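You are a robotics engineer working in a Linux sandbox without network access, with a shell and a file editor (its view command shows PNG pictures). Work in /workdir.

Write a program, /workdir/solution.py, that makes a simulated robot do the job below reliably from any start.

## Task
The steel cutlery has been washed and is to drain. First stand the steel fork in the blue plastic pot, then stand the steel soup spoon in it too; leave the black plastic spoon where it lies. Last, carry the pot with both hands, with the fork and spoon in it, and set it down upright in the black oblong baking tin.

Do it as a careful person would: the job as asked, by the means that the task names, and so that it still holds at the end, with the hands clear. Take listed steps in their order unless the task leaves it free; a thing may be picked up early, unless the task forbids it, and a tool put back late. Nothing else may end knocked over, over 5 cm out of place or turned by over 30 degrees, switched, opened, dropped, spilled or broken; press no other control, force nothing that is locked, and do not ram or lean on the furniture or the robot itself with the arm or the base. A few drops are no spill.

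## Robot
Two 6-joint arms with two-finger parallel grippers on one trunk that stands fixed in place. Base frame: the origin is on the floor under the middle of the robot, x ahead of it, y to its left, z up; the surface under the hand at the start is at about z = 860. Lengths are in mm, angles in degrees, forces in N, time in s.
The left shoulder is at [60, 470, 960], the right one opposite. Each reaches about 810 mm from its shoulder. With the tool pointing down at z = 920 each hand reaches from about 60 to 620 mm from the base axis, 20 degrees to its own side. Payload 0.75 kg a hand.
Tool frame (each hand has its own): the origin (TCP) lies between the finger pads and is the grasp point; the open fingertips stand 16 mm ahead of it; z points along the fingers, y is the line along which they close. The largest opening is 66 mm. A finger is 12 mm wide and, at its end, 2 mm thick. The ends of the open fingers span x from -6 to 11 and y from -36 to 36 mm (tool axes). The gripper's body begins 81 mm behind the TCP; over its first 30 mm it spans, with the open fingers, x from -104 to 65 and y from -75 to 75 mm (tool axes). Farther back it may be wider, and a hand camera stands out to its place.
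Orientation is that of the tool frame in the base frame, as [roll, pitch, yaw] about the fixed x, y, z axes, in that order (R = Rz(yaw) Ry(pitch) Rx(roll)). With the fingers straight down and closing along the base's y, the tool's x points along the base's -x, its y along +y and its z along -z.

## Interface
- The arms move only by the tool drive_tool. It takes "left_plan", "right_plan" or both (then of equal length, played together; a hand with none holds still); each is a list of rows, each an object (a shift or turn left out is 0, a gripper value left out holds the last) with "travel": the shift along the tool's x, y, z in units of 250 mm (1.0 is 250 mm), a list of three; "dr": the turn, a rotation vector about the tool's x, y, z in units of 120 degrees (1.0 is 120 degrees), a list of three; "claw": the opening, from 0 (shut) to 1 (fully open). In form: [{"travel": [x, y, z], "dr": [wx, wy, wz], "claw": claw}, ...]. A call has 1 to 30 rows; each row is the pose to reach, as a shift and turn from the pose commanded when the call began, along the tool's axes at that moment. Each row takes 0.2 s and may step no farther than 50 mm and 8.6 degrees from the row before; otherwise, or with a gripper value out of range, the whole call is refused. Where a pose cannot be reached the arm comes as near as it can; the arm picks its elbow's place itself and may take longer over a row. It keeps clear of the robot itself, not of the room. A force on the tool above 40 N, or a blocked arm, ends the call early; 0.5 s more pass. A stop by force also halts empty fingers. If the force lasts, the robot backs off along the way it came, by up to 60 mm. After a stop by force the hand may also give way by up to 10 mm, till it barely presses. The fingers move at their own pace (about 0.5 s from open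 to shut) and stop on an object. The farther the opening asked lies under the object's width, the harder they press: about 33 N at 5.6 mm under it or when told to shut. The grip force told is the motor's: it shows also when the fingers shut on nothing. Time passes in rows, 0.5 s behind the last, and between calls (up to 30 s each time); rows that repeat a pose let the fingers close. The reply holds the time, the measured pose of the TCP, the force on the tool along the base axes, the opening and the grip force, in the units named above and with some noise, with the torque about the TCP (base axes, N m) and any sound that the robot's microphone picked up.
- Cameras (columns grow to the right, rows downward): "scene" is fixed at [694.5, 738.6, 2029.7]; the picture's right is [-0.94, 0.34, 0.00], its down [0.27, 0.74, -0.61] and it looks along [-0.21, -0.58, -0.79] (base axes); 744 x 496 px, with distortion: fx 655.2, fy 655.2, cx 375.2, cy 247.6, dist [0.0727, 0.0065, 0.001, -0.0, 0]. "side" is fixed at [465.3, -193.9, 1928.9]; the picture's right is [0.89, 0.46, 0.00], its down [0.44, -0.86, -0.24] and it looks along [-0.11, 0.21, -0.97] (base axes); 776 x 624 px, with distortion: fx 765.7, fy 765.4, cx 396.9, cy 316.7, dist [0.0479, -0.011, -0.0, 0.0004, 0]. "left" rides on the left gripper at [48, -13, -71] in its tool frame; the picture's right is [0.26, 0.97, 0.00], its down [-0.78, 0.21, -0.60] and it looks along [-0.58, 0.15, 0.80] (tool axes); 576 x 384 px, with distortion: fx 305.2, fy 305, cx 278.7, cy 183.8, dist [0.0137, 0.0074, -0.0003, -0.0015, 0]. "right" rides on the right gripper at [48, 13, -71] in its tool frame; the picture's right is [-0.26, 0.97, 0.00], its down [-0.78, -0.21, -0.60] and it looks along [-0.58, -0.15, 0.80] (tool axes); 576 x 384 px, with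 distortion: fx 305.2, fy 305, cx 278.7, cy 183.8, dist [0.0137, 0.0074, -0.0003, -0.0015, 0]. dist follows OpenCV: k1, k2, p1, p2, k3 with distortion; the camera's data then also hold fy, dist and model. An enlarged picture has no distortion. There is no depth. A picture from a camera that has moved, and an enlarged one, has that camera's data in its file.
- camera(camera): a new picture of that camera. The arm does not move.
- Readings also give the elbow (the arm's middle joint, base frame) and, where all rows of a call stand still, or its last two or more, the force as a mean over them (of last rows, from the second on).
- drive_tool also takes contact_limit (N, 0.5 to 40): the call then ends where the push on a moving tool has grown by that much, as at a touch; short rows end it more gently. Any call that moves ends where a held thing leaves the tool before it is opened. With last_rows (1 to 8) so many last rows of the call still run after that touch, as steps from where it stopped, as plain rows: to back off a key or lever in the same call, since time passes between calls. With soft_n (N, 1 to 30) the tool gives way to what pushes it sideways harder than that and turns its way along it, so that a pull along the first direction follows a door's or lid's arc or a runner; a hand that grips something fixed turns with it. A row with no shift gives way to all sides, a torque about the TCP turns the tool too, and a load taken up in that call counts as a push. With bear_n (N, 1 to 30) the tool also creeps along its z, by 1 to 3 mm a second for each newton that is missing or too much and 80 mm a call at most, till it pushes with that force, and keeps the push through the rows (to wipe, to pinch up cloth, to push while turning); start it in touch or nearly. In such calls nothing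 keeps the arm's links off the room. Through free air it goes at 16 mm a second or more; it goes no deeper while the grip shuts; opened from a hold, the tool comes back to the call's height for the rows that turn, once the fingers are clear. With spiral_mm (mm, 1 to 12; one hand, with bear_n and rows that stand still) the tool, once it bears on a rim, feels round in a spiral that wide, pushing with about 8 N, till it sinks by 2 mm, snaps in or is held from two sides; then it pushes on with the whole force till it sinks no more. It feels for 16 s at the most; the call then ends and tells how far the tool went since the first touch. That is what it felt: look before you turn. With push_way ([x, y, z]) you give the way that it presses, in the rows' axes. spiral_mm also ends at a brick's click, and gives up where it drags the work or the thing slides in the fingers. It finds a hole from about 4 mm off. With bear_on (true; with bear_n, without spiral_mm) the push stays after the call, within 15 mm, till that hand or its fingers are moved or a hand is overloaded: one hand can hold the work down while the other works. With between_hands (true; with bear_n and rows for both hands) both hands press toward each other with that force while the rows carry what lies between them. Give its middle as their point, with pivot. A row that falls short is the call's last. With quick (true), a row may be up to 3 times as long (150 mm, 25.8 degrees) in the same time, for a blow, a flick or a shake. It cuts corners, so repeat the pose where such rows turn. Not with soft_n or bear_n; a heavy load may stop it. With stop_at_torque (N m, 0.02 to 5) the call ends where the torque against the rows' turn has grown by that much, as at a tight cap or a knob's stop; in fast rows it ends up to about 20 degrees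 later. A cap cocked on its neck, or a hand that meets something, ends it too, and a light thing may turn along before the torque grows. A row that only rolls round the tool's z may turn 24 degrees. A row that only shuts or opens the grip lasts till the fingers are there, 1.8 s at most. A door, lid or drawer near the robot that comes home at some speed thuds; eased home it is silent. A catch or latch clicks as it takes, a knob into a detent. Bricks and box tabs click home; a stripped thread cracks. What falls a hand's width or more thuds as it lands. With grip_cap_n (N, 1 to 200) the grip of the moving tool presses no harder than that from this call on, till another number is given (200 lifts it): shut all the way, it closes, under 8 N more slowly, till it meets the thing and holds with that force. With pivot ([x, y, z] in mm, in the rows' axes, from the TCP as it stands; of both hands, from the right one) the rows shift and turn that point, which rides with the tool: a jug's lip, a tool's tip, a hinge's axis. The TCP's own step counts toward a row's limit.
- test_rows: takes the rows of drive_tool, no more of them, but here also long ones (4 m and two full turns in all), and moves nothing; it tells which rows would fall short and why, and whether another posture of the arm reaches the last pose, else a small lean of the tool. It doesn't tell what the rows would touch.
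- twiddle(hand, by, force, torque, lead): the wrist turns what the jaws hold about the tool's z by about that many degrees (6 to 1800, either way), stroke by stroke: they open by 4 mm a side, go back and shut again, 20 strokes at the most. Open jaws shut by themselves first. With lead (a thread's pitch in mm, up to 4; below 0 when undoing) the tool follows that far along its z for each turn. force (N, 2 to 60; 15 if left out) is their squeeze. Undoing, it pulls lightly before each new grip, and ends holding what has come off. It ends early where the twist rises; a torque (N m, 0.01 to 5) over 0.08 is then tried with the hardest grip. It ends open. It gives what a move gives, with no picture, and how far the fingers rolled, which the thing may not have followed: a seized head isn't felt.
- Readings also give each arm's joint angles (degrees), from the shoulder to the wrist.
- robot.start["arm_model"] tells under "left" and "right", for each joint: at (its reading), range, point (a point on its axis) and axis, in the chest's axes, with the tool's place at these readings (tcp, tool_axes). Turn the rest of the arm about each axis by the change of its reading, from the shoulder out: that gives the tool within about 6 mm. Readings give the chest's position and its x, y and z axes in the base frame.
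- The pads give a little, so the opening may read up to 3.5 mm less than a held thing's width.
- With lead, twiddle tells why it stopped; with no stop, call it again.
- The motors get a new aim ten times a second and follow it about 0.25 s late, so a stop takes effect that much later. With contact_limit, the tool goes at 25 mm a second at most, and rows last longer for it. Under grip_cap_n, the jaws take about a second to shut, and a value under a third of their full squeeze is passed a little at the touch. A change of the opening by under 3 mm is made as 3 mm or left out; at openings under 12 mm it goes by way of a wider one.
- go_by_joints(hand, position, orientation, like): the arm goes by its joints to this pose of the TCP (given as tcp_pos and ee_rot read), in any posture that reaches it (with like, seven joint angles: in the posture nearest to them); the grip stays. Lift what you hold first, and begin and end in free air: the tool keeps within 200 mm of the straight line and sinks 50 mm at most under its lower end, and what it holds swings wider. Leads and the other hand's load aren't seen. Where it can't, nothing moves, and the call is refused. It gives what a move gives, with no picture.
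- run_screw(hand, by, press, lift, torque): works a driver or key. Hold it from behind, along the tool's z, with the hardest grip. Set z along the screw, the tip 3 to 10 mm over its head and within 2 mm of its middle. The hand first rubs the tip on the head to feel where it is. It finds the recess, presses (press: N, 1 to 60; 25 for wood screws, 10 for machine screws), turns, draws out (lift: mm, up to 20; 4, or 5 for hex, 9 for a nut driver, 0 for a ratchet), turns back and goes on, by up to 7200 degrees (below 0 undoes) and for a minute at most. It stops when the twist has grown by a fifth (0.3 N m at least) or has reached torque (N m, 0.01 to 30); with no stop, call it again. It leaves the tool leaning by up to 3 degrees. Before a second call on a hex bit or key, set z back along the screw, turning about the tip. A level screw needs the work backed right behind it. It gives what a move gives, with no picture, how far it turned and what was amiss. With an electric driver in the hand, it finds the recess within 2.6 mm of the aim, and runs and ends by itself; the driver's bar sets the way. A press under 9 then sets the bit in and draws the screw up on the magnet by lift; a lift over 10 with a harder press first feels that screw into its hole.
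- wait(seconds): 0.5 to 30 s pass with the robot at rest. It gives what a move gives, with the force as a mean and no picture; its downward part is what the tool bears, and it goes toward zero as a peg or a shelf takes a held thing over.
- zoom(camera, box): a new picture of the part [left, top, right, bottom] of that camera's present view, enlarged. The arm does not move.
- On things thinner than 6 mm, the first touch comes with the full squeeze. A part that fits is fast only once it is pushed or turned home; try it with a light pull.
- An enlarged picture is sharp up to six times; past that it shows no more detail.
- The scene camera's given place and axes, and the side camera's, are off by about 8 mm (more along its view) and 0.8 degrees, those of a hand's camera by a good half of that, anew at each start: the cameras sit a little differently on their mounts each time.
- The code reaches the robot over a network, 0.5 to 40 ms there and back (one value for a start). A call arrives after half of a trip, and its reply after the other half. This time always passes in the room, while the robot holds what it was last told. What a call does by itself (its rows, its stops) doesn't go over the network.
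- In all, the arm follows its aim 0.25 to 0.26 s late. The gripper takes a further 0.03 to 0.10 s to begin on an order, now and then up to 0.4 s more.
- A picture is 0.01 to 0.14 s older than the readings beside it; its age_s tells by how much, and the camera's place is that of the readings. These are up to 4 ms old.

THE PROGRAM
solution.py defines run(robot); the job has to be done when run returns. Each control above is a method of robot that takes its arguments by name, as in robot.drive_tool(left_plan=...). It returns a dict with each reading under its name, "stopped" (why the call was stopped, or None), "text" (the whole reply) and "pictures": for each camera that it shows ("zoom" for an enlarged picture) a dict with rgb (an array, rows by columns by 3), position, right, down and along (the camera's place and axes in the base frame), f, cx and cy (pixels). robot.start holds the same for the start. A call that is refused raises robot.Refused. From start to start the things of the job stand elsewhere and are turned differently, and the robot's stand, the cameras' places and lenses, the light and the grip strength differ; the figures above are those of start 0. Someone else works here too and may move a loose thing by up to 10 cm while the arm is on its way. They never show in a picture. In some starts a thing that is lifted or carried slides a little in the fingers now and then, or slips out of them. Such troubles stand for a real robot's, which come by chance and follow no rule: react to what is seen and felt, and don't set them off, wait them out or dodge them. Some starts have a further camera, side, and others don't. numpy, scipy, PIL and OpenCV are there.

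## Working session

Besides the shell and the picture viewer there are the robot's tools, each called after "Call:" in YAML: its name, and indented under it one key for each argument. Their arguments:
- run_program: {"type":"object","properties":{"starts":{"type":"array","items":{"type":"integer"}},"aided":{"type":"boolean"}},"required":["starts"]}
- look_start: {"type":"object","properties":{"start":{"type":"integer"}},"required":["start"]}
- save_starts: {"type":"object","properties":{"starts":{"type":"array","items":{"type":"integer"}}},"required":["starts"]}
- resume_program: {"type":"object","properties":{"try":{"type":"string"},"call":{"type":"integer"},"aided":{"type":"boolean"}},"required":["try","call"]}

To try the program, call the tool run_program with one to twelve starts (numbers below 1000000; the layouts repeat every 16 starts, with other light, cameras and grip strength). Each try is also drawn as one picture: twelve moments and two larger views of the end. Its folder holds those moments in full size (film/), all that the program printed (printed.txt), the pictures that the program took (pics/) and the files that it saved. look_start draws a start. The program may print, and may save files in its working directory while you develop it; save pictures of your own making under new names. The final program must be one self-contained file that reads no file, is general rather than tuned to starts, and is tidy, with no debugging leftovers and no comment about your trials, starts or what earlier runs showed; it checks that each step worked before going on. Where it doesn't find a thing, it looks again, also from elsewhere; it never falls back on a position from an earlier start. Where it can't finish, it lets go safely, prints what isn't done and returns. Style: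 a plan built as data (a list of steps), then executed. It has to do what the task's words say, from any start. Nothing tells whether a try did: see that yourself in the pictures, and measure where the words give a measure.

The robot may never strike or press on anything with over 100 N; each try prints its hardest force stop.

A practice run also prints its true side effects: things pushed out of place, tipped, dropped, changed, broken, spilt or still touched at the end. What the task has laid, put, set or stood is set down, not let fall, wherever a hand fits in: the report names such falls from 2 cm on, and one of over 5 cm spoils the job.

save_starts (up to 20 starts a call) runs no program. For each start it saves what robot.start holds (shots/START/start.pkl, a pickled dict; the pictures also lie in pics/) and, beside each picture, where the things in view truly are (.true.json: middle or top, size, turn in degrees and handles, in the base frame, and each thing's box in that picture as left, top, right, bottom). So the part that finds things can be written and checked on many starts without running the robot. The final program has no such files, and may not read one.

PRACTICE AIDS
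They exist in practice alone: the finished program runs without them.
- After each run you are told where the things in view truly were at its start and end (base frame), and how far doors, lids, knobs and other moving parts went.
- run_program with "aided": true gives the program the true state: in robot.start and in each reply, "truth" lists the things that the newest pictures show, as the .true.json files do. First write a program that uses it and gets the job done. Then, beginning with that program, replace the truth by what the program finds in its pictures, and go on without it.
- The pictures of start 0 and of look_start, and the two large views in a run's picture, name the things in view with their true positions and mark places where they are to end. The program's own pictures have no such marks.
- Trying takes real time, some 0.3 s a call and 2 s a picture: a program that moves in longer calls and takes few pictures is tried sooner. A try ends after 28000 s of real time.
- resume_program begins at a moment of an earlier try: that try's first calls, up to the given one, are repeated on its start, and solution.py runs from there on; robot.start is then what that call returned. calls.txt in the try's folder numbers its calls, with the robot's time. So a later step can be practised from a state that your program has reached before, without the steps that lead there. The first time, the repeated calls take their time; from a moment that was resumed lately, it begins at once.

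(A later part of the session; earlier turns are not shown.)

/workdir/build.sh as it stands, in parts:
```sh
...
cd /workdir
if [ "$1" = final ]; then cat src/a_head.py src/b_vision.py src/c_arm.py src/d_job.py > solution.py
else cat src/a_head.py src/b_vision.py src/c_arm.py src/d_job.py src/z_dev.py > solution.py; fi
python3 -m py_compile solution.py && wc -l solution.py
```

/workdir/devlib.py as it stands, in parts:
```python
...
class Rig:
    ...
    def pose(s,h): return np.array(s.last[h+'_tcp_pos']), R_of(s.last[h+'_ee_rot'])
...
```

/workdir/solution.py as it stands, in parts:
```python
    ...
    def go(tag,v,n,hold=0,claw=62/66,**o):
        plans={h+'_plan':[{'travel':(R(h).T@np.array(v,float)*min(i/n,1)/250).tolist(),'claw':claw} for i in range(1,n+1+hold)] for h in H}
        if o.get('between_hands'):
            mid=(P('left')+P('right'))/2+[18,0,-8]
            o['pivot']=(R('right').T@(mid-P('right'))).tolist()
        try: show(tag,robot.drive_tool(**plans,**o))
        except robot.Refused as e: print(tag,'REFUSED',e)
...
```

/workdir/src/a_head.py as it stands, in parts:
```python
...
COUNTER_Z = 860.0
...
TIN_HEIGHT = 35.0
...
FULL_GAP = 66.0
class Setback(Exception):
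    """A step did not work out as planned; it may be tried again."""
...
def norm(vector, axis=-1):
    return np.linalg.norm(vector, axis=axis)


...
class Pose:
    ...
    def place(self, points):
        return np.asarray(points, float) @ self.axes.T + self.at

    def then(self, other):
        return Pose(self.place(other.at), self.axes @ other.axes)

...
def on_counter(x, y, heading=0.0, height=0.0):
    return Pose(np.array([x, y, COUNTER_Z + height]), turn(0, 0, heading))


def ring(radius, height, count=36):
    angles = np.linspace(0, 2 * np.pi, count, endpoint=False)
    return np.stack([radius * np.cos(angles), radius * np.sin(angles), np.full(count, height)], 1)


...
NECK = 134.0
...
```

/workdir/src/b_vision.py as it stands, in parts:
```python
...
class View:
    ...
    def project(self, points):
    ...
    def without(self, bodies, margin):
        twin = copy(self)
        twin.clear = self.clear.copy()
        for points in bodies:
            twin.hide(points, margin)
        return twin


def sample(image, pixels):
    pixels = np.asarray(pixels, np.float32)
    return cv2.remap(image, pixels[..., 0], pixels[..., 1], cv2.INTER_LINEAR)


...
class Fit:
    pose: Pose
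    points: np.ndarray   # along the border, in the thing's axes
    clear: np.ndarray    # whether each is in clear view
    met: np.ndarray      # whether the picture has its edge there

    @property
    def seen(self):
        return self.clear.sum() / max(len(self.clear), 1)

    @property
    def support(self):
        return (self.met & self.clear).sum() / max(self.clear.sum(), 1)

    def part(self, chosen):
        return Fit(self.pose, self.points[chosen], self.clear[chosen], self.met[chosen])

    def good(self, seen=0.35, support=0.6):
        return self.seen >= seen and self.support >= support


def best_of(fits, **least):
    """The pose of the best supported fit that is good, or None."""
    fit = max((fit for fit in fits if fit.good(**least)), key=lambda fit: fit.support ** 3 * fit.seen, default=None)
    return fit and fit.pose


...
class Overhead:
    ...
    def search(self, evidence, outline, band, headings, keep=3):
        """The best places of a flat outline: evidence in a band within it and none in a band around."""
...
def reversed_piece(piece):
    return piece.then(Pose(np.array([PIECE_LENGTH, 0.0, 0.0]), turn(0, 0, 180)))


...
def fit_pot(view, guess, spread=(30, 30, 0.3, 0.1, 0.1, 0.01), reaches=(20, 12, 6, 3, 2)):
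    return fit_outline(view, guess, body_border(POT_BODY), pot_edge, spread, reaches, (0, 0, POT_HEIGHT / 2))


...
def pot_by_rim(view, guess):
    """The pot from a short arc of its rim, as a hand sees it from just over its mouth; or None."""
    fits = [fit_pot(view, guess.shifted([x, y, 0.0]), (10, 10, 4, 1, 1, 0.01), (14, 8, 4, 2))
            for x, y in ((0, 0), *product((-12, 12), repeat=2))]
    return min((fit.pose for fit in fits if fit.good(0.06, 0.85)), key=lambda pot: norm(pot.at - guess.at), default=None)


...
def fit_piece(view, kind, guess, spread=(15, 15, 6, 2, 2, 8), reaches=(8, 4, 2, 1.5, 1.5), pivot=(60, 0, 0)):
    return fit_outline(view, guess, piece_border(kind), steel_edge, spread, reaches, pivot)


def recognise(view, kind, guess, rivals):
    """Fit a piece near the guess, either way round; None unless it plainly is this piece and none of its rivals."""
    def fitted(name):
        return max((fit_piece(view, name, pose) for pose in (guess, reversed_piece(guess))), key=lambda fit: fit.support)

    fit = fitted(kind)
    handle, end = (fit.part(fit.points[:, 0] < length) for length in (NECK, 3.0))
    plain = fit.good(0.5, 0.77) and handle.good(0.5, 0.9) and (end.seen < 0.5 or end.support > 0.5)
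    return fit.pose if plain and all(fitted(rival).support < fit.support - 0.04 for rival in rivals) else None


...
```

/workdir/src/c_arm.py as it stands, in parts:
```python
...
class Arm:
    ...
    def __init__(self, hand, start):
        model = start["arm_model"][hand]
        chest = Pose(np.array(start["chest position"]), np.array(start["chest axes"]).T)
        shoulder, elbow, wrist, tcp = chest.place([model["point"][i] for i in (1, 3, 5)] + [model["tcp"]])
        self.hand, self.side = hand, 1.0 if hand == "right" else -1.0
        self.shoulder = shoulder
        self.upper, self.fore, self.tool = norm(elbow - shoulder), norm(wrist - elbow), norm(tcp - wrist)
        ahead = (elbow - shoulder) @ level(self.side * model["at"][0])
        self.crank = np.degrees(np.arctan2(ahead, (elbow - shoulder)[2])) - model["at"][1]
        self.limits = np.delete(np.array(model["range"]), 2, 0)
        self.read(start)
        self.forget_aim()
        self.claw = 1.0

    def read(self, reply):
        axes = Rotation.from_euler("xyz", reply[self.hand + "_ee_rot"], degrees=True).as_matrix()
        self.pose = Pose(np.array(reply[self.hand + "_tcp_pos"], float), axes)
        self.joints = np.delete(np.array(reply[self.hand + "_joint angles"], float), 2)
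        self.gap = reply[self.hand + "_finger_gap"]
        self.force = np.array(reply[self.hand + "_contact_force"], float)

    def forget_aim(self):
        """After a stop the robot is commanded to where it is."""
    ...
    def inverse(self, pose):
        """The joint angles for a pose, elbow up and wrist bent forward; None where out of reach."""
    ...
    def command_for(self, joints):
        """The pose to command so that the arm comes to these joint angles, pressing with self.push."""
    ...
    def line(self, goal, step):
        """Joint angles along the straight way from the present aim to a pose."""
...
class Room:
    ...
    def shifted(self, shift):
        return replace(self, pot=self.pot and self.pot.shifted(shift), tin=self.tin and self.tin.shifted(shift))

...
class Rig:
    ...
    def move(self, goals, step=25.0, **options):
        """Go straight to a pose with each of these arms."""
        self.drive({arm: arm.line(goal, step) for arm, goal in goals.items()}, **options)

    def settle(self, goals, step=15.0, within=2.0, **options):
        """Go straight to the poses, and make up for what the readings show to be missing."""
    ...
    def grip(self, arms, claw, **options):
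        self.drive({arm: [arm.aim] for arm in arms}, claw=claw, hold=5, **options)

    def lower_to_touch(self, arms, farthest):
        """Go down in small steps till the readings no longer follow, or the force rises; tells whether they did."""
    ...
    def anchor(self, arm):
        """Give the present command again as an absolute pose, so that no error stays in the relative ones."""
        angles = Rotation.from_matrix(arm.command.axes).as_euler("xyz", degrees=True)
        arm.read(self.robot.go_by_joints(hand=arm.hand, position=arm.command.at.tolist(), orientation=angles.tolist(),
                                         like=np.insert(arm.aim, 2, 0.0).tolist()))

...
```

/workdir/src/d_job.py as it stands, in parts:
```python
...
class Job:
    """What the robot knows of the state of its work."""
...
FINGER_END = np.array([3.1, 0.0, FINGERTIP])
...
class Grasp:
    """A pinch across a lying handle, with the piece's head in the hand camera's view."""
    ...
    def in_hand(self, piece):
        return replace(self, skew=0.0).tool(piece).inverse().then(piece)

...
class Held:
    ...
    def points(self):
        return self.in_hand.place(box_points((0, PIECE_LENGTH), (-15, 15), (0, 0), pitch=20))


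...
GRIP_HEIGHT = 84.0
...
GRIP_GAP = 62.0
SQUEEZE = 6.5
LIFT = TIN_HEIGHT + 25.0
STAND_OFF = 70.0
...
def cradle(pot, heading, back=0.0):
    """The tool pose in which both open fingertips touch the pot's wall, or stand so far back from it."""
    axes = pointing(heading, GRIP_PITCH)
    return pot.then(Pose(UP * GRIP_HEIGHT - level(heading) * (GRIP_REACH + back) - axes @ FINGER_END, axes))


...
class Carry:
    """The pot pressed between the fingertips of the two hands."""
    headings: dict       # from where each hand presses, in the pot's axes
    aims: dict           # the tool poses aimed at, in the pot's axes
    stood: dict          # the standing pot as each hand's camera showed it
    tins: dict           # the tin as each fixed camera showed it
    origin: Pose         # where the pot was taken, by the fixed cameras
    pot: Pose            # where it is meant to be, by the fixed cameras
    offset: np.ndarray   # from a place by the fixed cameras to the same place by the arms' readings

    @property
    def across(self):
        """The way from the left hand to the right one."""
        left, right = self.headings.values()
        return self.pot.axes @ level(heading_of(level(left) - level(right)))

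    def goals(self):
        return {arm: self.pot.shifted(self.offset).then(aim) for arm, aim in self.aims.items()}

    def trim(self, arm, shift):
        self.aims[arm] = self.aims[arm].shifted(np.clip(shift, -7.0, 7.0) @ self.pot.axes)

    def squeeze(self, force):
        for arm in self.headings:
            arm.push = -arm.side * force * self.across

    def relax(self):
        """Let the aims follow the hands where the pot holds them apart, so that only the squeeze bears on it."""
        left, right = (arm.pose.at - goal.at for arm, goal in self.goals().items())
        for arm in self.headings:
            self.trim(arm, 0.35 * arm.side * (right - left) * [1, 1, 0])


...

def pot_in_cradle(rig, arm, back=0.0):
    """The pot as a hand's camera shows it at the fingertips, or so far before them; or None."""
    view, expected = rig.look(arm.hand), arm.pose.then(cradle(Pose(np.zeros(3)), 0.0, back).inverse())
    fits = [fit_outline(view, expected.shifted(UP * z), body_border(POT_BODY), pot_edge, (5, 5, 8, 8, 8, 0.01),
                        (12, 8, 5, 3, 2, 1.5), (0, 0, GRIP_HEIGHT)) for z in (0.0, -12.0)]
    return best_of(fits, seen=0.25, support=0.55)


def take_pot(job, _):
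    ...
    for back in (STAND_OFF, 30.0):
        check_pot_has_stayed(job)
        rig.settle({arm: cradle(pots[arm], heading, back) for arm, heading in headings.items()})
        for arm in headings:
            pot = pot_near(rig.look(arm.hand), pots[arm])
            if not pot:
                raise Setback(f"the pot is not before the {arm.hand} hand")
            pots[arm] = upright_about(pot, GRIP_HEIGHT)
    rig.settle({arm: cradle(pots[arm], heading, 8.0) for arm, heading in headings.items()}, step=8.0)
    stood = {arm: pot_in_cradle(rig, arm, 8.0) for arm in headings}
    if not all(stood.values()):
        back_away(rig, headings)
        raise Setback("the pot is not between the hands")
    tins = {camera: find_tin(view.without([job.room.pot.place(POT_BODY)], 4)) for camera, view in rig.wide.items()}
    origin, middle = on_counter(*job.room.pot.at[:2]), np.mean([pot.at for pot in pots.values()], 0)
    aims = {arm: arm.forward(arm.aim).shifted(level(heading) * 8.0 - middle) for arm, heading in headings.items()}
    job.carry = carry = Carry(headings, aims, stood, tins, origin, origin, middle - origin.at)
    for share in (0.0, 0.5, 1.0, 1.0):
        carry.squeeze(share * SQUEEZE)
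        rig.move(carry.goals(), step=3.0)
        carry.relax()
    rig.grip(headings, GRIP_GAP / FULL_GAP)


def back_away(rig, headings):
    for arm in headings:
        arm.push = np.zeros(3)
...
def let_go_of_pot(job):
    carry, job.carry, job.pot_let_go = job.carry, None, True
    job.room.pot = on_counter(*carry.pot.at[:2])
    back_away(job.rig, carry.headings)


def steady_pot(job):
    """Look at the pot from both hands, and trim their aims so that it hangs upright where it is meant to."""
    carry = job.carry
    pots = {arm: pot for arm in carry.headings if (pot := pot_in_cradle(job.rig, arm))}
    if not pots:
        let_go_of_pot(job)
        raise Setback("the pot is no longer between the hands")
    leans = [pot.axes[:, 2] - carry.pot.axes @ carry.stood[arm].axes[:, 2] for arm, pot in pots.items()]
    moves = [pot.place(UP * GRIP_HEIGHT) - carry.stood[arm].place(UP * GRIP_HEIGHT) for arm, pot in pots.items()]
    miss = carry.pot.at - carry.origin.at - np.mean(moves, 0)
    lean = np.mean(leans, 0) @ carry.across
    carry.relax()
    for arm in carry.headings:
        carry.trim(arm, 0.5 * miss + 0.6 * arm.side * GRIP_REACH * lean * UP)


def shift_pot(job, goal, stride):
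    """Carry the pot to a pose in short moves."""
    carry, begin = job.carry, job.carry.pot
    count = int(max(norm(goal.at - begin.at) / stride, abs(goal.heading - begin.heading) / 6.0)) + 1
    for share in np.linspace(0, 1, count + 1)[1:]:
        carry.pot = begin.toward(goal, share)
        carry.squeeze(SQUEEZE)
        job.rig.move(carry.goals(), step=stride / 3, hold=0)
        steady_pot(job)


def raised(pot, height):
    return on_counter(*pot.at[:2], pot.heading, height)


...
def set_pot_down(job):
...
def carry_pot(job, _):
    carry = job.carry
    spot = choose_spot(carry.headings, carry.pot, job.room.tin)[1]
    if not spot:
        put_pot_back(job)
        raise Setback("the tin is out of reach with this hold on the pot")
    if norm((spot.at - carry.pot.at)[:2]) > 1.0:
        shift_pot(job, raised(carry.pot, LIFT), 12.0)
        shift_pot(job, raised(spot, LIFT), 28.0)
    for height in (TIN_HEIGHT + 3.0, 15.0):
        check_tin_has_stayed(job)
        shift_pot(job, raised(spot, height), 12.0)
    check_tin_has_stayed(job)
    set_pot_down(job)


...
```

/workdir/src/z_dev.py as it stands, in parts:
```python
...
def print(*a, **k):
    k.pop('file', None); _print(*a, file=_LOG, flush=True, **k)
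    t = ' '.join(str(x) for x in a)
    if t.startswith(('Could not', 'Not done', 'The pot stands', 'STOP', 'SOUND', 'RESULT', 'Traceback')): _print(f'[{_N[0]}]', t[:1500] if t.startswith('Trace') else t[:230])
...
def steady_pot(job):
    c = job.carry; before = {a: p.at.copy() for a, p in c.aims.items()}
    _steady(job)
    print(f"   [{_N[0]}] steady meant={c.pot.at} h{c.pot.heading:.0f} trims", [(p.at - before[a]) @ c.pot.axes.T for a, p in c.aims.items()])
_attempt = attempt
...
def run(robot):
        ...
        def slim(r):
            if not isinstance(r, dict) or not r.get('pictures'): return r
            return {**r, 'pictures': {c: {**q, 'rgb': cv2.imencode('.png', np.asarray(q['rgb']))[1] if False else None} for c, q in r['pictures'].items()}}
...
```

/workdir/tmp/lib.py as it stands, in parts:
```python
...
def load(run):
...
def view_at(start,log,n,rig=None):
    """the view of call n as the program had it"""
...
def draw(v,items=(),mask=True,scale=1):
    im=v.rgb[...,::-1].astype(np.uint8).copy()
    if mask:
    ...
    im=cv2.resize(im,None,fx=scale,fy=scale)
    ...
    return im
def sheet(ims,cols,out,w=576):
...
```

View /workdir/tmp/a.png

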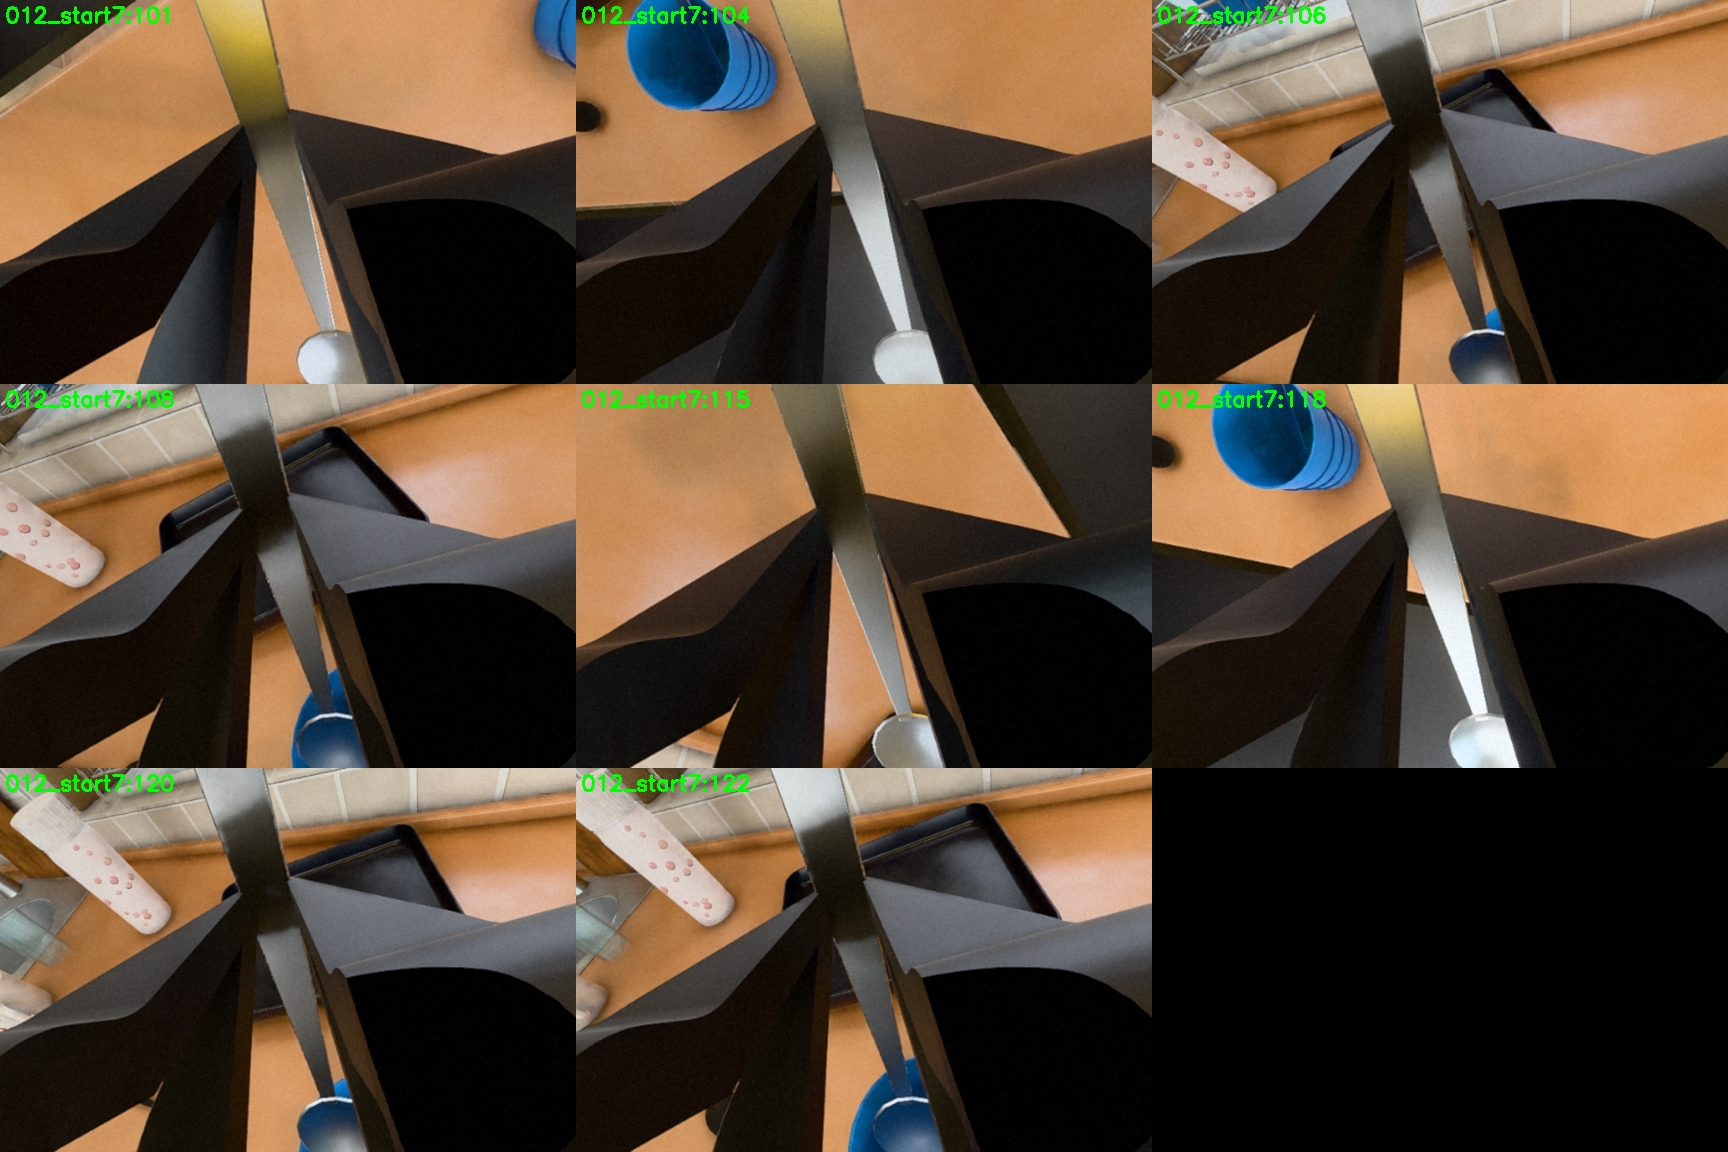

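```bash
cd /workdir && cat tmp/ins.py | head -40; cat > tmp/t1.py <<'E'
import sys; sys.path.insert(0,'/workdir/tmp')
from lib import *
start,log=load('012_start7')
ims=[]
for n,pot,P in ((106,(348.2,70.6,867.7),None),(108,(348.2,70.6,867.7),None),(120,(352.8,62,865.5),None),(122,(352.8,62,865.5),None)):
    v,rig=view_at(start,log,n); arm=rig.arms['right']
    ih=Grasp(arm,49,10).in_hand(on_counter(0,0,0,5))
    fits=[fit_piece(v,'spoon',arm.pose.then(ih).then(Pose(np.array([s,0.,0]))),(8,1,1,3,5,2),(5,3,2,1.5),ih.inverse().place(FINGER_END)*[1,0,0]) for s in (0,-12,12)]
    p=max(fits,key=lambda f:f.support).pose
    v=v.without([p.place(part) for part in PIECE_PARTS['spoon']],4)
    g=Pose(np.array(pot))
    fits=[fit_pot(v,g.shifted([x,y,0.]),(10,10,4,1,1,.01),(14,8,4,2)) for x,y in ((0,0),*product((-12,12),repeat=2))]
    print(n,[(f.pose.at,round(f.seen,2),round(f.support,2)) for f in fits])
    f=max(fits,key=lambda f:f.support*f.seen)
    ims.append(draw(v,[(g.place(ring(47.5,115,90)),(0,0,255)),(f.pose.place(ring(47.5,115,90)),(0,255,0))]))
sheet(ims,2,'tmp/a.png',700)
E
python3 tmp/t1.py
```

```text
import re,sys,numpy as np,ast
np.set_printoptions(precision=0,suppress=True)
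for run in sys.argv[1:]:
    T={}; on=False
    for l in open(f'/workdir/runs/{run}/trace.txt'):
        if l.startswith('=='): on='stand the' in l; kind='fork' if 'fork' in l else 'soup spoon'
        m=re.search(r'TRUTH \[(\d+)\] ([a-z ]+) (\(.*\)) ',l)
        if m: T[m.group(2)]=ast.literal_eval(m.group(3))
        m=re.search(r'\[(\d+)\] best_of (pot_near|stand_in_pot|refine\w*) ([\d./ ]+) \[\] -> (.*)',l)
        if on and m and kind in T and 'cutlery pot' in T:
            c,yaw,t=T[kind]; t=np.radians(t if t<90 else 180-t); y=np.radians(yaw)
            tip=np.array(c)+95*np.array([np.cos(y)*np.cos(t),np.sin(y)*np.cos(t),-np.sin(t)])-[*T['cutlery pot'][0][:2],860]
            print(run[4:],m.group(1),kind[:4],m.group(2)[:5],m.group(3)[:9],m.group(4),'| true tip',tip,'yaw',yaw,'pot',T['cutlery pot'][0][:2])
106 [(array([348.2,  70.6, 867.7]), np.float64(0.1), np.float64(0.0)), (array([336.2,  58.6, 867.7]), np.float64(0.08), np.float64(0.0)), (array([336.2,  82.6, 867.7]), np.float64(0.12), np.float64(0.0)), (array([362.2,  56.9, 867.6]), np.float64(0.08), np.float64(0.69)), (array([360.2,  82.6, 867.7]), np.float64(0.18), np.float64(0.0))]
108 [(array([348.2,  70.6, 867.7]), np.float64(0.18), np.float64(0.0)), (array([336.2,  58.6, 867.7]), np.float64(0.07), np.float64(0.0)), (array([336.2,  82.6, 867.7]), np.float64(0.09), np.float64(0.0)), (array([360.2,  58.6, 867.7]), np.float64(0.07), np.float64(0.0)), (array([360.2,  82.6, 867.7]), np.float64(0.09), np.float64(0.0))]
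120 [(array([358. ,  52.1, 865. ]), np.float64(0.08), np.float64(1.0)), (array([355.1,  50.8, 865.5]), np.float64(0.08), np.float64(0.69)), (array([340.8,  74. , 865.5]), np.float64(0.12), np.float64(0.0)), (array([359. ,  52. , 865.4]), np.float64(0.08), np.float64(1.0)), (array([364.8,  74. , 865.5]), np.float64(0.12), np.float64(0.0))]
122 [(array([343.7,  51.1, 864.9]), np.float64(0.08), np.float64(1.0)), (array([342.4,  50.7, 865.5]), np.float64(0.08), np.float64(1.0)), (array([340.8,  74. , 865.5]), np.float64(0.06), np.float64(0.0)), (array([364.8,  50. , 865.5]), np.float64(0.08), np.float64(0.0)), (array([364.8,  74. , 865.5]), np.float64(0.14), np.float64(0.0))]
```

View /workdir/tmp/a.png

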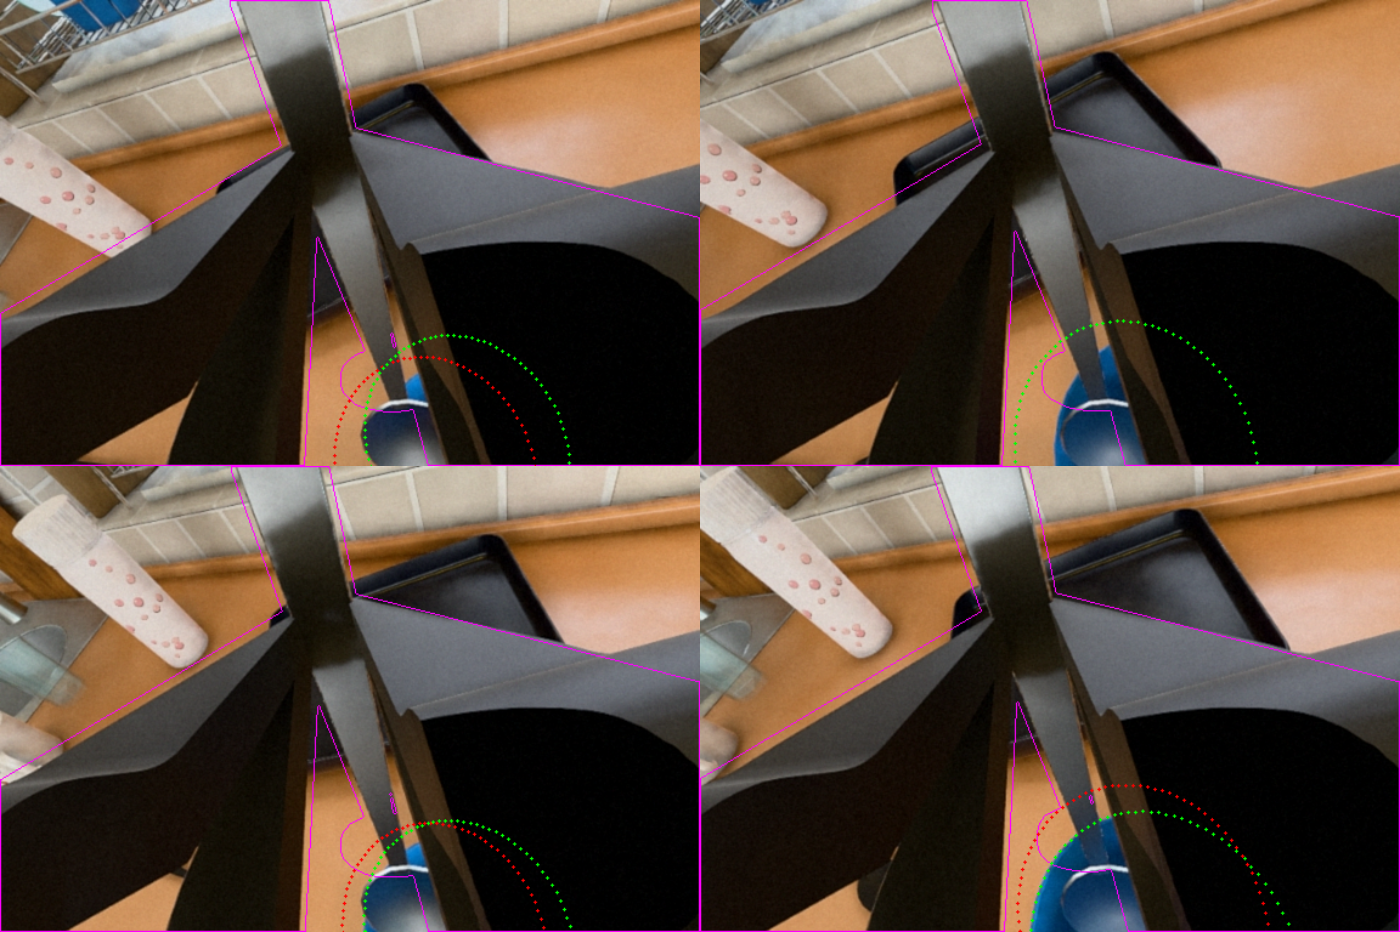

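```bash
cd /workdir && cp -r src src_012 && python3 - <<'E'
import re
def sub(f,a,b):
    s=open(f).read(); assert s.count(a)==1,(f,a,s.count(a)); open(f,'w').write(s.replace(a,b))
V,A,J='src/b_vision.py','src/c_arm.py','src/d_job.py'
sub(V,'''def recognise(view, kind, guess, rivals):
    """Fit a piece near the guess, either way round; None unless it plainly is this piece and none of its rivals."""
    def fitted(name):
        return max((fit_piece(view, name, pose) for pose in (guess, reversed_piece(guess))), key=lambda fit: fit.support)

    fit = fitted(kind)
    handle, end = (fit.part(fit.points[:, 0] < length) for length in (NECK, 3.0))
    plain = fit.good(0.5, 0.77) and handle.good(0.5, 0.9) and (end.seen < 0.5 or end.support > 0.5)
    return fit.pose if plain and all(fitted(rival).support < fit.support - 0.04 for rival in rivals) else None
''','''def is_steel(view, piece):
    """Whether a piece's handle is too bright, against the counter beside it, to be of black plastic."""
    pixels = view.project(piece.place([np.linspace([8, y, 0], [110, y, 0], 30) for y in (0, -15, 15)]))
    clear = (sample(view.clear, pixels) > 0.99).all(0)
    middle, *sides = sample(view.logs, pixels)[:, clear, :2].mean(-1)
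    return clear.sum() >= 8 and np.median(middle - np.mean(sides, 0)) > -0.68


def recognise(view, kind, guess, rivals):
    """Fit a piece near the guess, either way round; None unless it plainly is this piece and none of its rivals."""
    def fitted(name):
        fits = [fit_piece(view, name, pose) for pose in (guess, reversed_piece(guess))]
        return max(fits, key=lambda fit: fit.support)

    fit = fitted(kind)
    handle, end = (fit.part(fit.points[:, 0] < length) for length in (NECK, 3.0))
    plain = fit.good(0.5, 0.77) and handle.good(0.5, 0.9) and (end.seen < 0.5 or end.support > 0.5)
    if plain and is_steel(view, fit.pose) and all(fitted(rival).support < fit.support - 0.04 for rival in rivals):
        return fit.pose
    return None
''')
sub(V,'''    return min((fit.pose for fit in fits if fit.good(0.06, 0.85)), key=lambda pot: norm(pot.at - guess.at), default=None)
''','''    pots = [fit.pose for fit in fits if fit.good(0.06, 0.85)]
    return min(pots, key=lambda pot: norm(pot.at - guess.at), default=None)
''')
sub(A,'''        self.force = np.array(reply[self.hand + "_contact_force"], float)
''','''        self.force = np.array(reply[self.hand + "_contact_force"], float)
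        self.grip_force = reply[self.hand + "_gripper_force"]
''')
sub(J,'SQUEEZE = 6.5\nLIFT = TIN_HEIGHT + 25.0','SQUEEZE = (8.0, 12.0)       # the least and the usual force between the hands\nFORCE_ROOM = 34.0          # a reading that keeps well short of the robot\'s stop\nLIFT = TIN_HEIGHT + 20.0')
sub(J,'''    offset: np.ndarray   # from a place by the fixed cameras to the same place by the arms' readings
''','''    offset: np.ndarray   # from a place by the fixed cameras to the same place by the arms' readings
    force: float = SQUEEZE[1]
    slid: float = 0.0    # how far the pot has slid down between the fingers
''')
sub(J,'''    def squeeze(self, force):
        for arm in self.headings:
            arm.push = -arm.side * force * self.across

    def relax(self):
        """Let the aims follow the hands where the pot holds them apart, so that only the squeeze bears on it."""
        left, right = (arm.pose.at - goal.at for arm, goal in self.goals().items())
        for arm in self.headings:
            self.trim(arm, 0.35 * arm.side * (right - left) * [1, 1, 0])
''','''    def squeeze(self):
        """Press the hands together, less hard where the joints' friction leaves no room in the force readings."""
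        excess = max(norm(arm.force) for arm in self.headings) - FORCE_ROOM
        self.force = float(np.clip(self.force - max(excess, -2.0), *SQUEEZE))
        for arm in self.headings:
            arm.push = -arm.side * self.force * self.across

    def relax(self, share):
        """Let the aims follow the hands where the pot holds them apart, so that only the squeeze bears on it."""
        left, right = (arm.pose.at - goal.at for arm, goal in self.goals().items())
        for arm in self.headings:
            self.trim(arm, share / 2 * arm.side * (right - left) * [1, 1, 0])
''')
sub(J,'''def pot_in_cradle(rig, arm, back=0.0):
    """The pot as a hand's camera shows it at the fingertips, or so far before them; or None."""
''','''def pot_in_cradle(rig, arm, back=0.0, slid=0.0):
    """The pot as a hand's camera shows it at the fingertips, or so far before them; or None."""
''')
sub(J,'for z in (0.0, -12.0)]\n    return best_of(fits, seen=0.25','for z in (-slid, -slid - 12.0)]\n    return best_of(fits, seen=0.25')
sub(J,'''    rig.settle({arm: cradle(pots[arm], heading, 8.0) for arm, heading in headings.items()}, step=8.0)
''','''    rig.settle({arm: cradle(pots[arm], heading, 10.0) for arm, heading in headings.items()}, step=8.0,
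               claw=GRIP_GAP / FULL_GAP)
''')
sub(J,'pot_in_cradle(rig, arm, 8.0) for','pot_in_cradle(rig, arm, 10.0) for')
sub(J,'''    for share in (0.0, 0.5, 1.0, 1.0):
        carry.squeeze(share * SQUEEZE)
        rig.move(carry.goals(), step=3.0)
        carry.relax()
    rig.grip(headings, GRIP_GAP / FULL_GAP)
''','''    rig.move(carry.goals(), step=3.0)
    carry.relax(0.8)
    for arm, goal in carry.goals().items():
        arm.aim = arm.line(goal, 10.0)[-1]             # no move: the joints' friction stays taken up inward
    carry.squeeze()
    rig.move(carry.goals(), hold=3)
''')
sub(J,'''    pots = {arm: pot for arm in carry.headings if (pot := pot_in_cradle(job.rig, arm))}
    if not pots:
        let_go_of_pot(job)
        raise Setback("the pot is no longer between the hands")
''','''    pots = {arm: pot for arm in carry.headings if (pot := pot_in_cradle(job.rig, arm, slid=carry.slid))}
    carry.relax(0.6)
    if not pots:
        if min(arm.grip_force for arm in carry.headings) > 1.0:
            return
        let_go_of_pot(job)
        raise Setback("the pot is no longer between the hands")
    carry.slid = np.mean([pot.inverse().place(arm.pose.place(FINGER_END))[2] for arm, pot in pots.items()]) - GRIP_HEIGHT
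''')
sub(J,'''    carry.relax()
    for arm in carry.headings:
        carry.trim(arm, 0.5''','''    for arm in carry.headings:
        carry.trim(arm, 0.5''')
sub(J,'carry.squeeze(SQUEEZE)','carry.squeeze()')
sub(J,'''        shift_pot(job, raised(carry.pot, LIFT), 12.0)
        shift_pot(job, raised(spot, LIFT), 28.0)
''','''        shift_pot(job, raised(carry.pot, max(carry.pot.at[2] - COUNTER_Z, 15.0)), 8.0)
        if carry.slid > 11.0 and carry.pot.at[2] < COUNTER_Z + 20.0:
            set_pot_down(job)
            raise Setback("the pot slides between the fingers")
        shift_pot(job, raised(carry.pot, LIFT), 14.0)
        shift_pot(job, raised(spot, LIFT), 28.0)
''')
sub('src/z_dev.py','''h{c.pot.heading:.0f} trims"''','''h{c.pot.heading:.0f} force {c.force:.1f} slid {c.slid:.1f} trims"''')
E
cat > tmp/resume_tail.py <<'E'

# ---- resume harness (dev only)
import glob as _glob
_full_run = run
def run(robot):
    class Shim:
        def __init__(s):
            s.start = dict(robot.start); s.start['arm_model'] = _MODEL
            s.start['pictures'] = {}
            for c in _CAMS:
                s.start['pictures'].update(robot.camera(camera=c)['pictures'])
            s.start.update({k: v for k, v in robot.wait(seconds=0.5).items() if k != 'pictures'})
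        def __getattr__(s, n): return getattr(robot, n)
    init = Job.__init__
    def init2(job, r):
        init(job, r); job.room.standing = dict(_STANDING)
        for arm in job.rig.arms.values():
            arm.command_for(arm.aim); job.rig.anchor(arm)
    Job.__init__ = init2
    _full_run(Shim())
E
cat > mkres.sh <<'E'
#!/bin/bash
# mkres.sh RUN : dev build that begins with both pieces standing
./build.sh >/dev/null
python3 - "$1" <<'P' >> solution.py
import pickle,sys,json
start,log=pickle.load(open(f'runs/{sys.argv[1]}/log.pkl','rb'))
print('_MODEL =',repr(json.loads(json.dumps(start['arm_model'],default=lambda o:o.tolist()))))
print('_CAMS =',list(start['pictures'])); print('_STANDING = {"fork": 0, "spoon": 0}')
print(open('tmp/resume_tail.py').read())
P
python3 -m py_compile solution.py
E
chmod +x mkres.sh; ./mkres.sh 012_start7
```

```text
(no output)
```

Call:
resume_program:
  try: "012_start7"
  call: 148
  aided: true

```text
start 7: the program ran to its end; ended at 330 s after 121 calls; force stops 0; side effects: none; picture: runs/014_start7/film.png
truly, at the start (base frame, mm): fork middle [281.0, 168.0, 863.0], turned -171.0 degrees; cutlery pot middle [353.0, 50.0, 918.0], turned -90.0 degrees; soup spoon middle [319.0, -172.0, 863.0], turned -15.0 degrees; pie tin middle [596.0, 170.0, 877.0], turned -67.0 degrees; salad spoon middle [323.0, 350.0, 863.0], turned -90.0 degrees
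truly, at the end (base frame, mm): fork middle [590.0, 83.0, 945.0], turned 150.0 degrees; cutlery pot middle [569.0, 87.0, 922.0], turned -100.0 degrees; soup spoon middle [584.0, 71.0, 948.0], turned 167.0 degrees; pie tin middle [596.0, 170.0, 877.0], turned -67.0 degrees; salad spoon middle [323.0, 350.0, 863.0], turned -90.0 degrees
truly, parts that move: utensil drawer slides from 0 (shut) to 351 (open) mm: 0 at the start, 0 to 0 on the way, 0 at the end; towel drawer slides from 0 (shut) to 351 (open) mm: 0 at the start, 0 to 0 on the way, 0 at the end; cutlery drawer slides from 0 (shut) to 351 (open) mm: 0 at the start, 0 to 0 on the way, 0 at the end
[116] The pot stands in the tin with the fork and the spoon in it.
```

```bash
cd /workdir && cat > tmp/cs.py <<'E'
"""carry summary"""
import re,sys,numpy as np
for run in sys.argv[1:]:
    print('#',run); o=''; on=False
    for l in open(f'/workdir/runs/{run}/trace.txt'):
        m=re.match(r'\[(\d+)\] t=\S+ (\S+) ([lr]) n=\d+ p=\[(.*?)\] d=\[(.*?)\] dR.* F=\[(.*?)\] gap=(\S+) g=(\S+)',l)
        if m and re.search('^move<take_pot|shift_pot|set_pot_down|grip<back',m[2]):
            on=True; F=np.array(m[6].split(','),float); d=np.array(m[5].split(),float)
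            if m[3]=='l':
                if o: print(o)
                o=f"{m[1]} {m[2].split('<')[1][:9]}"
            o+=f" | {m[3]} z{float(m[4].split()[2]):.0f} d{np.round(d).astype(int)} F{np.linalg.norm(F):.0f} g{m[8]}"
        elif m: on=False
        t=re.search(r'TRUTH \[\d+\] cutlery pot \(\[(.*?)\], \S+ (\d+)\) \[(\d+)',l)
        if t and on: o=re.sub(r' POT.*','',o)+f" POT {t[1].replace('.0','')} t{t[2]} foot{t[3]}"
        s=re.search(r'steady meant=\[(.*?)\] (h\S+ force \S+ slid \S+)',l)
        if s: o+=f" meant z{float(s[1].split()[2]):.0f} {s[2]}"
        if l.startswith(('Could','STOP')): print(o); o=''; print(l[:150].rstrip())
    print(o)
E
python3 tmp/cs.py 014_start7
```

```text
# 014_start7
24 take_pot | l z954 d[ 0  1 -1] F13 g0.8 | r z938 d[ 1 -1  1] F15 g0.1
25 take_pot | l z955 d[-3 -4  0] F17 g3.4 | r z938 d[0 2 2] F13 g2.0
26 shift_pot | l z964 d[-6 -5  1] F13 g2.5 | r z938 d[-2  2 -6] F16 g1.7 POT 349, 48, 924 t9 foot858 meant z868 h0 force 12.0 slid -3.2
29 shift_pot | l z970 d[-5 -4  2] F10 g2.9 | r z947 d[-2  0 -8] F16 g2.1 POT 352, 50, 932 t9 foot867 meant z875 h0 force 12.0 slid -3.6
32 shift_pot | l z978 d[-4 -1  0] F17 g3.6 | r z964 d[-1 -1 -8] F16 g3.6 POT 354, 50, 943 t4 foot881 meant z888 h0 force 12.0 slid -2.3
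35 shift_pot | l z990 d[-3 -1 -1] F16 g2.6 | r z982 d[ 0 -1 -6] F16 g2.4 POT 354, 49, 958 t2 foot898 meant z902 h0 force 12.0 slid -2.8
38 shift_pot | l z1004 d[-2  0  0] F16 g3.5 | r z993 d[ 0  0 -8] F15 g2.8 POT 352, 49, 970 t3 foot909 meant z915 h0 force 12.0 slid -3.4
41 shift_pot | l z1001 d[-4 -1 -2] F21 g3.4 | r z1000 d[-2 -2 -3] F22 g2.4 POT 375, 48, 971 t4 foot908 meant z915 h-2 force 12.0 slid -1.7
44 shift_pot | l z1001 d[-3  1 -2] F21 g3.3 | r z1002 d[-1  0  0] F24 g2.9 POT 401, 56, 972 t4 foot910 meant z915 h-3 force 12.0 slid -1.7
47 shift_pot | l z1002 d[-3  0 -1] F22 g4.4 | r z997 d[-2  1 -3] F25 g3.4 POT 425, 62, 971 t2 foot911 meant z915 h-5 force 12.0 slid -2.5
50 shift_pot | l z1000 d[-2  0 -2] F22 g3.7 | r z998 d[-1  0 -3] F27 g3.7 POT 450, 64, 970 t1 foot911 meant z915 h-7 force 12.0 slid -2.0
53 shift_pot | l z1001 d[-2  0 -1] F21 g3.9 | r z998 d[-2  0 -4] F26 g3.4 POT 473, 71, 971 t3 foot910 meant z915 h-8 force 12.0 slid -2.7
56 shift_pot | l z999 d[-2 -1 -2] F21 g3.8 | r z1000 d[-2 -1 -3] F28 g3.1 POT 498, 72, 970 t2 foot910 meant z915 h-10 force 12.0 slid -2.3
59 shift_pot | l z999 d[-2 -1 -1] F22 g4.2 | r z999 d[-2 -1 -4] F29 g3.6 POT 521, 79, 969 t3 foot909 meant z915 h-12 force 12.0 slid -2.6
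62 shift_pot | l z997 d[-1 -1 -2] F24 g4.8 | r z1000 d[-1  0 -6] F32 g3.9 POT 547, 83, 969 t2 foot909 meant z915 h-13 force 12.0 slid -3.1
65 shift_pot | l z994 d[-1  0 -3] F24 g3.7 | r z1005 d[-2  0 -2] F33 g3.2 POT 570, 85, 967 t6 foot904
69 shift_pot | l z986 d[ 0  0 -3] F13 g3.7 | r z999 d[-1  0  1] F9 g3.7 POT 570, 85, 961 t5 foot899 meant z906 h-15 force 12.0 slid -1.9
72 shift_pot | l z978 d[ 0  0 -3] F13 g3.3 | r z990 d[0 0 2] F10 g4.1 POT 571, 85, 953 t5 foot891 meant z898 h-15 force 12.0 slid -2.2
76 shift_pot | l z966 d[ 0  0 -3] F13 g4.4 | r z976 d[ 0 -1  1] F10 g4.1 POT 571, 85, 940 t3 foot880 meant z886 h-15 force 12.0 slid -2.4
79 shift_pot | l z956 d[ 0  1 -2] F14 g4.9 | r z964 d[1 1 0] F11 g4.3 POT 571, 87, 929 t2 foot869 meant z875 h-15 force 12.0 slid -2.2
83 shift_pot | l z954 d[ 0  1 -3] F20 g4.6 | r z962 d[ 1  1 -1] F8 g4.1 POT 571, 87, 928 t2 foot868 meant z875 h-15 force 12.0 slid -2.5
86 lower_to_ | l z953 d[ 0  1 -3] F13 g4.0 | r z960 d[ 0  0 -1] F10 g4.7
87 lower_to_ | l z951 d[ 0  1 -3] F12 g5.0 | r z958 d[ 0  0 -2] F16 g4.6
88 lower_to_ | l z950 d[ 0  1 -3] F13 g4.2 | r z957 d[ 0  0 -1] F12 g4.1
89 lower_to_ | l z950 d[ 0  1 -2] F13 g4.9 | r z956 d[1 0 0] F12 g4.5
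90 lower_to_ | l z949 d[ 1  0 -1] F18 g4.8 | r z956 d[1 0 1] F11 g4.7
91 lower_to_ | l z947 d[ 0  1 -1] F20 g3.8 | r z954 d[1 0 1] F15 g3.5
92 lower_to_ | l z946 d[0 0 0] F19 g4.1 | r z953 d[1 0 2] F11 g4.1
93 lower_to_ | l z942 d[ 0  0 -2] F16 g2.5 | r z952 d[0 0 2] F19 g3.0
94 lower_to_ | l z942 d[ 0  0 -1] F15 g4.0 | r z950 d[1 0 2] F15 g3.8
95 lower_to_ | l z941 d[0 0 0] F15 g4.0 | r z950 d[1 0 3] F11 g3.7
96 lower_to_ | l z941 d[0 0 1] F13 g3.8 | r z944 d[ 1  0 -1] F12 g3.4
97 lower_to_ | l z939 d[ 0 -1  1] F14 g3.7 | r z944 d[1 0 0] F12 g3.4
98 lower_to_ | l z939 d[1 0 2] F14 g4.1 | r z944 d[1 0 2] F10 g3.6
99 lower_to_ | l z935 d[ 0 -1  0] F13 g3.5 | r z942 d[1 0 2] F11 g3.3
100 lower_to_ | l z934 d[ 0 -1  1] F15 g3.4 | r z942 d[1 0 3] F15 g3.0
101 lower_to_ | l z931 d[ 0 -2 -1] F13 g2.8 | r z934 d[ 0  0 -3] F17 g2.8
102 lower_to_ | l z930 d[ 0 -2  0] F13 g3.9 | r z934 d[ 1  0 -2] F13 g2.7
103 lower_to_ | l z929 d[ 0 -2  0] F13 g3.9 | r z934 d[1 1 0] F10 g3.4
104 lower_to_ | l z929 d[ 0 -2  2] F13 g4.0 | r z934 d[1 0 1] F18 g3.5
105 back_away | l z925 d[-1 -2 -2] F7 g0.0 | r z930 d[-1  0 -3] F6 g0.1
```

```bash
cd /workdir && python3 - <<'E'
def sub(f,a,b):
    s=open(f).read(); assert s.count(a)==1,(f,a,s.count(a)); open(f,'w').write(s.replace(a,b))
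V,A,J='src/b_vision.py','src/c_arm.py','src/d_job.py'
sub(J,'''    carry.relax(0.8)
    for arm, goal in carry.goals().items():
        arm.aim = arm.line(goal, 10.0)[-1]             # no move: the joints' friction stays taken up inward
    carry.squeeze()
    rig.move(carry.goals(), hold=3)
''','''    for _ in range(3):
        carry.relax(0.8)
        carry.squeeze()
        for arm, goal in carry.goals().items():
            arm.aim = arm.line(goal, 10.0)[-1]         # not as a move, so that the friction stays taken up inward
        rig.move(carry.goals(), hold=2)
''')
sub(J,'''    carry = job.carry
    shift_pot(job, raised(carry.pot, min(carry.pot.at[2] - COUNTER_Z, 15.0)), 12.0)
    try:
        job.rig.lower_to_touch(carry.headings, 36.0)
    finally:
        let_go_of_pot(job)
''','''    """Lower the pot till it stands, which shows in the fingers' sliding down its wall, and let go."""
    carry = job.carry
    if carry.height > 20.0:
        shift_pot(job, raised(carry.pot, 20.0), 12.0)
    hung = carry.slid
    while carry.slid > hung - 3.5 and carry.height > -12.0:
        shift_pot(job, raised(carry.pot, carry.height - 4.0), 5.0)
    let_go_of_pot(job)
''')
sub(J,'''    def goals(self):
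''','''    @property
    def height(self):
        return self.pot.at[2] - COUNTER_Z

    def goals(self):
''')
sub(J,'''        shift_pot(job, raised(carry.pot, max(carry.pot.at[2] - COUNTER_Z, 15.0)), 8.0)
        if carry.slid > 11.0 and carry.pot.at[2] < COUNTER_Z + 20.0:
''','''        shift_pot(job, raised(carry.pot, max(carry.height, 15.0)), 8.0)
        if carry.slid > 11.0 and carry.height < 20.0:
''')
sub(J,'''    for height in (TIN_HEIGHT + 3.0, 15.0):''','''    for height in (TIN_HEIGHT + 5.0, 20.0):''')
sub(J,'''    carry.slid = np.mean([pot.inverse().place(arm.pose.place(FINGER_END))[2] for arm, pot in pots.items()]) - GRIP_HEIGHT
''','''    tips = [pot.inverse().then(arm.pose).place(FINGER_END) for arm, pot in pots.items()]
    carry.slid = np.mean(tips, 0)[2] - GRIP_HEIGHT
''')
E
./build.sh
```

```text
1680 solution.py
```

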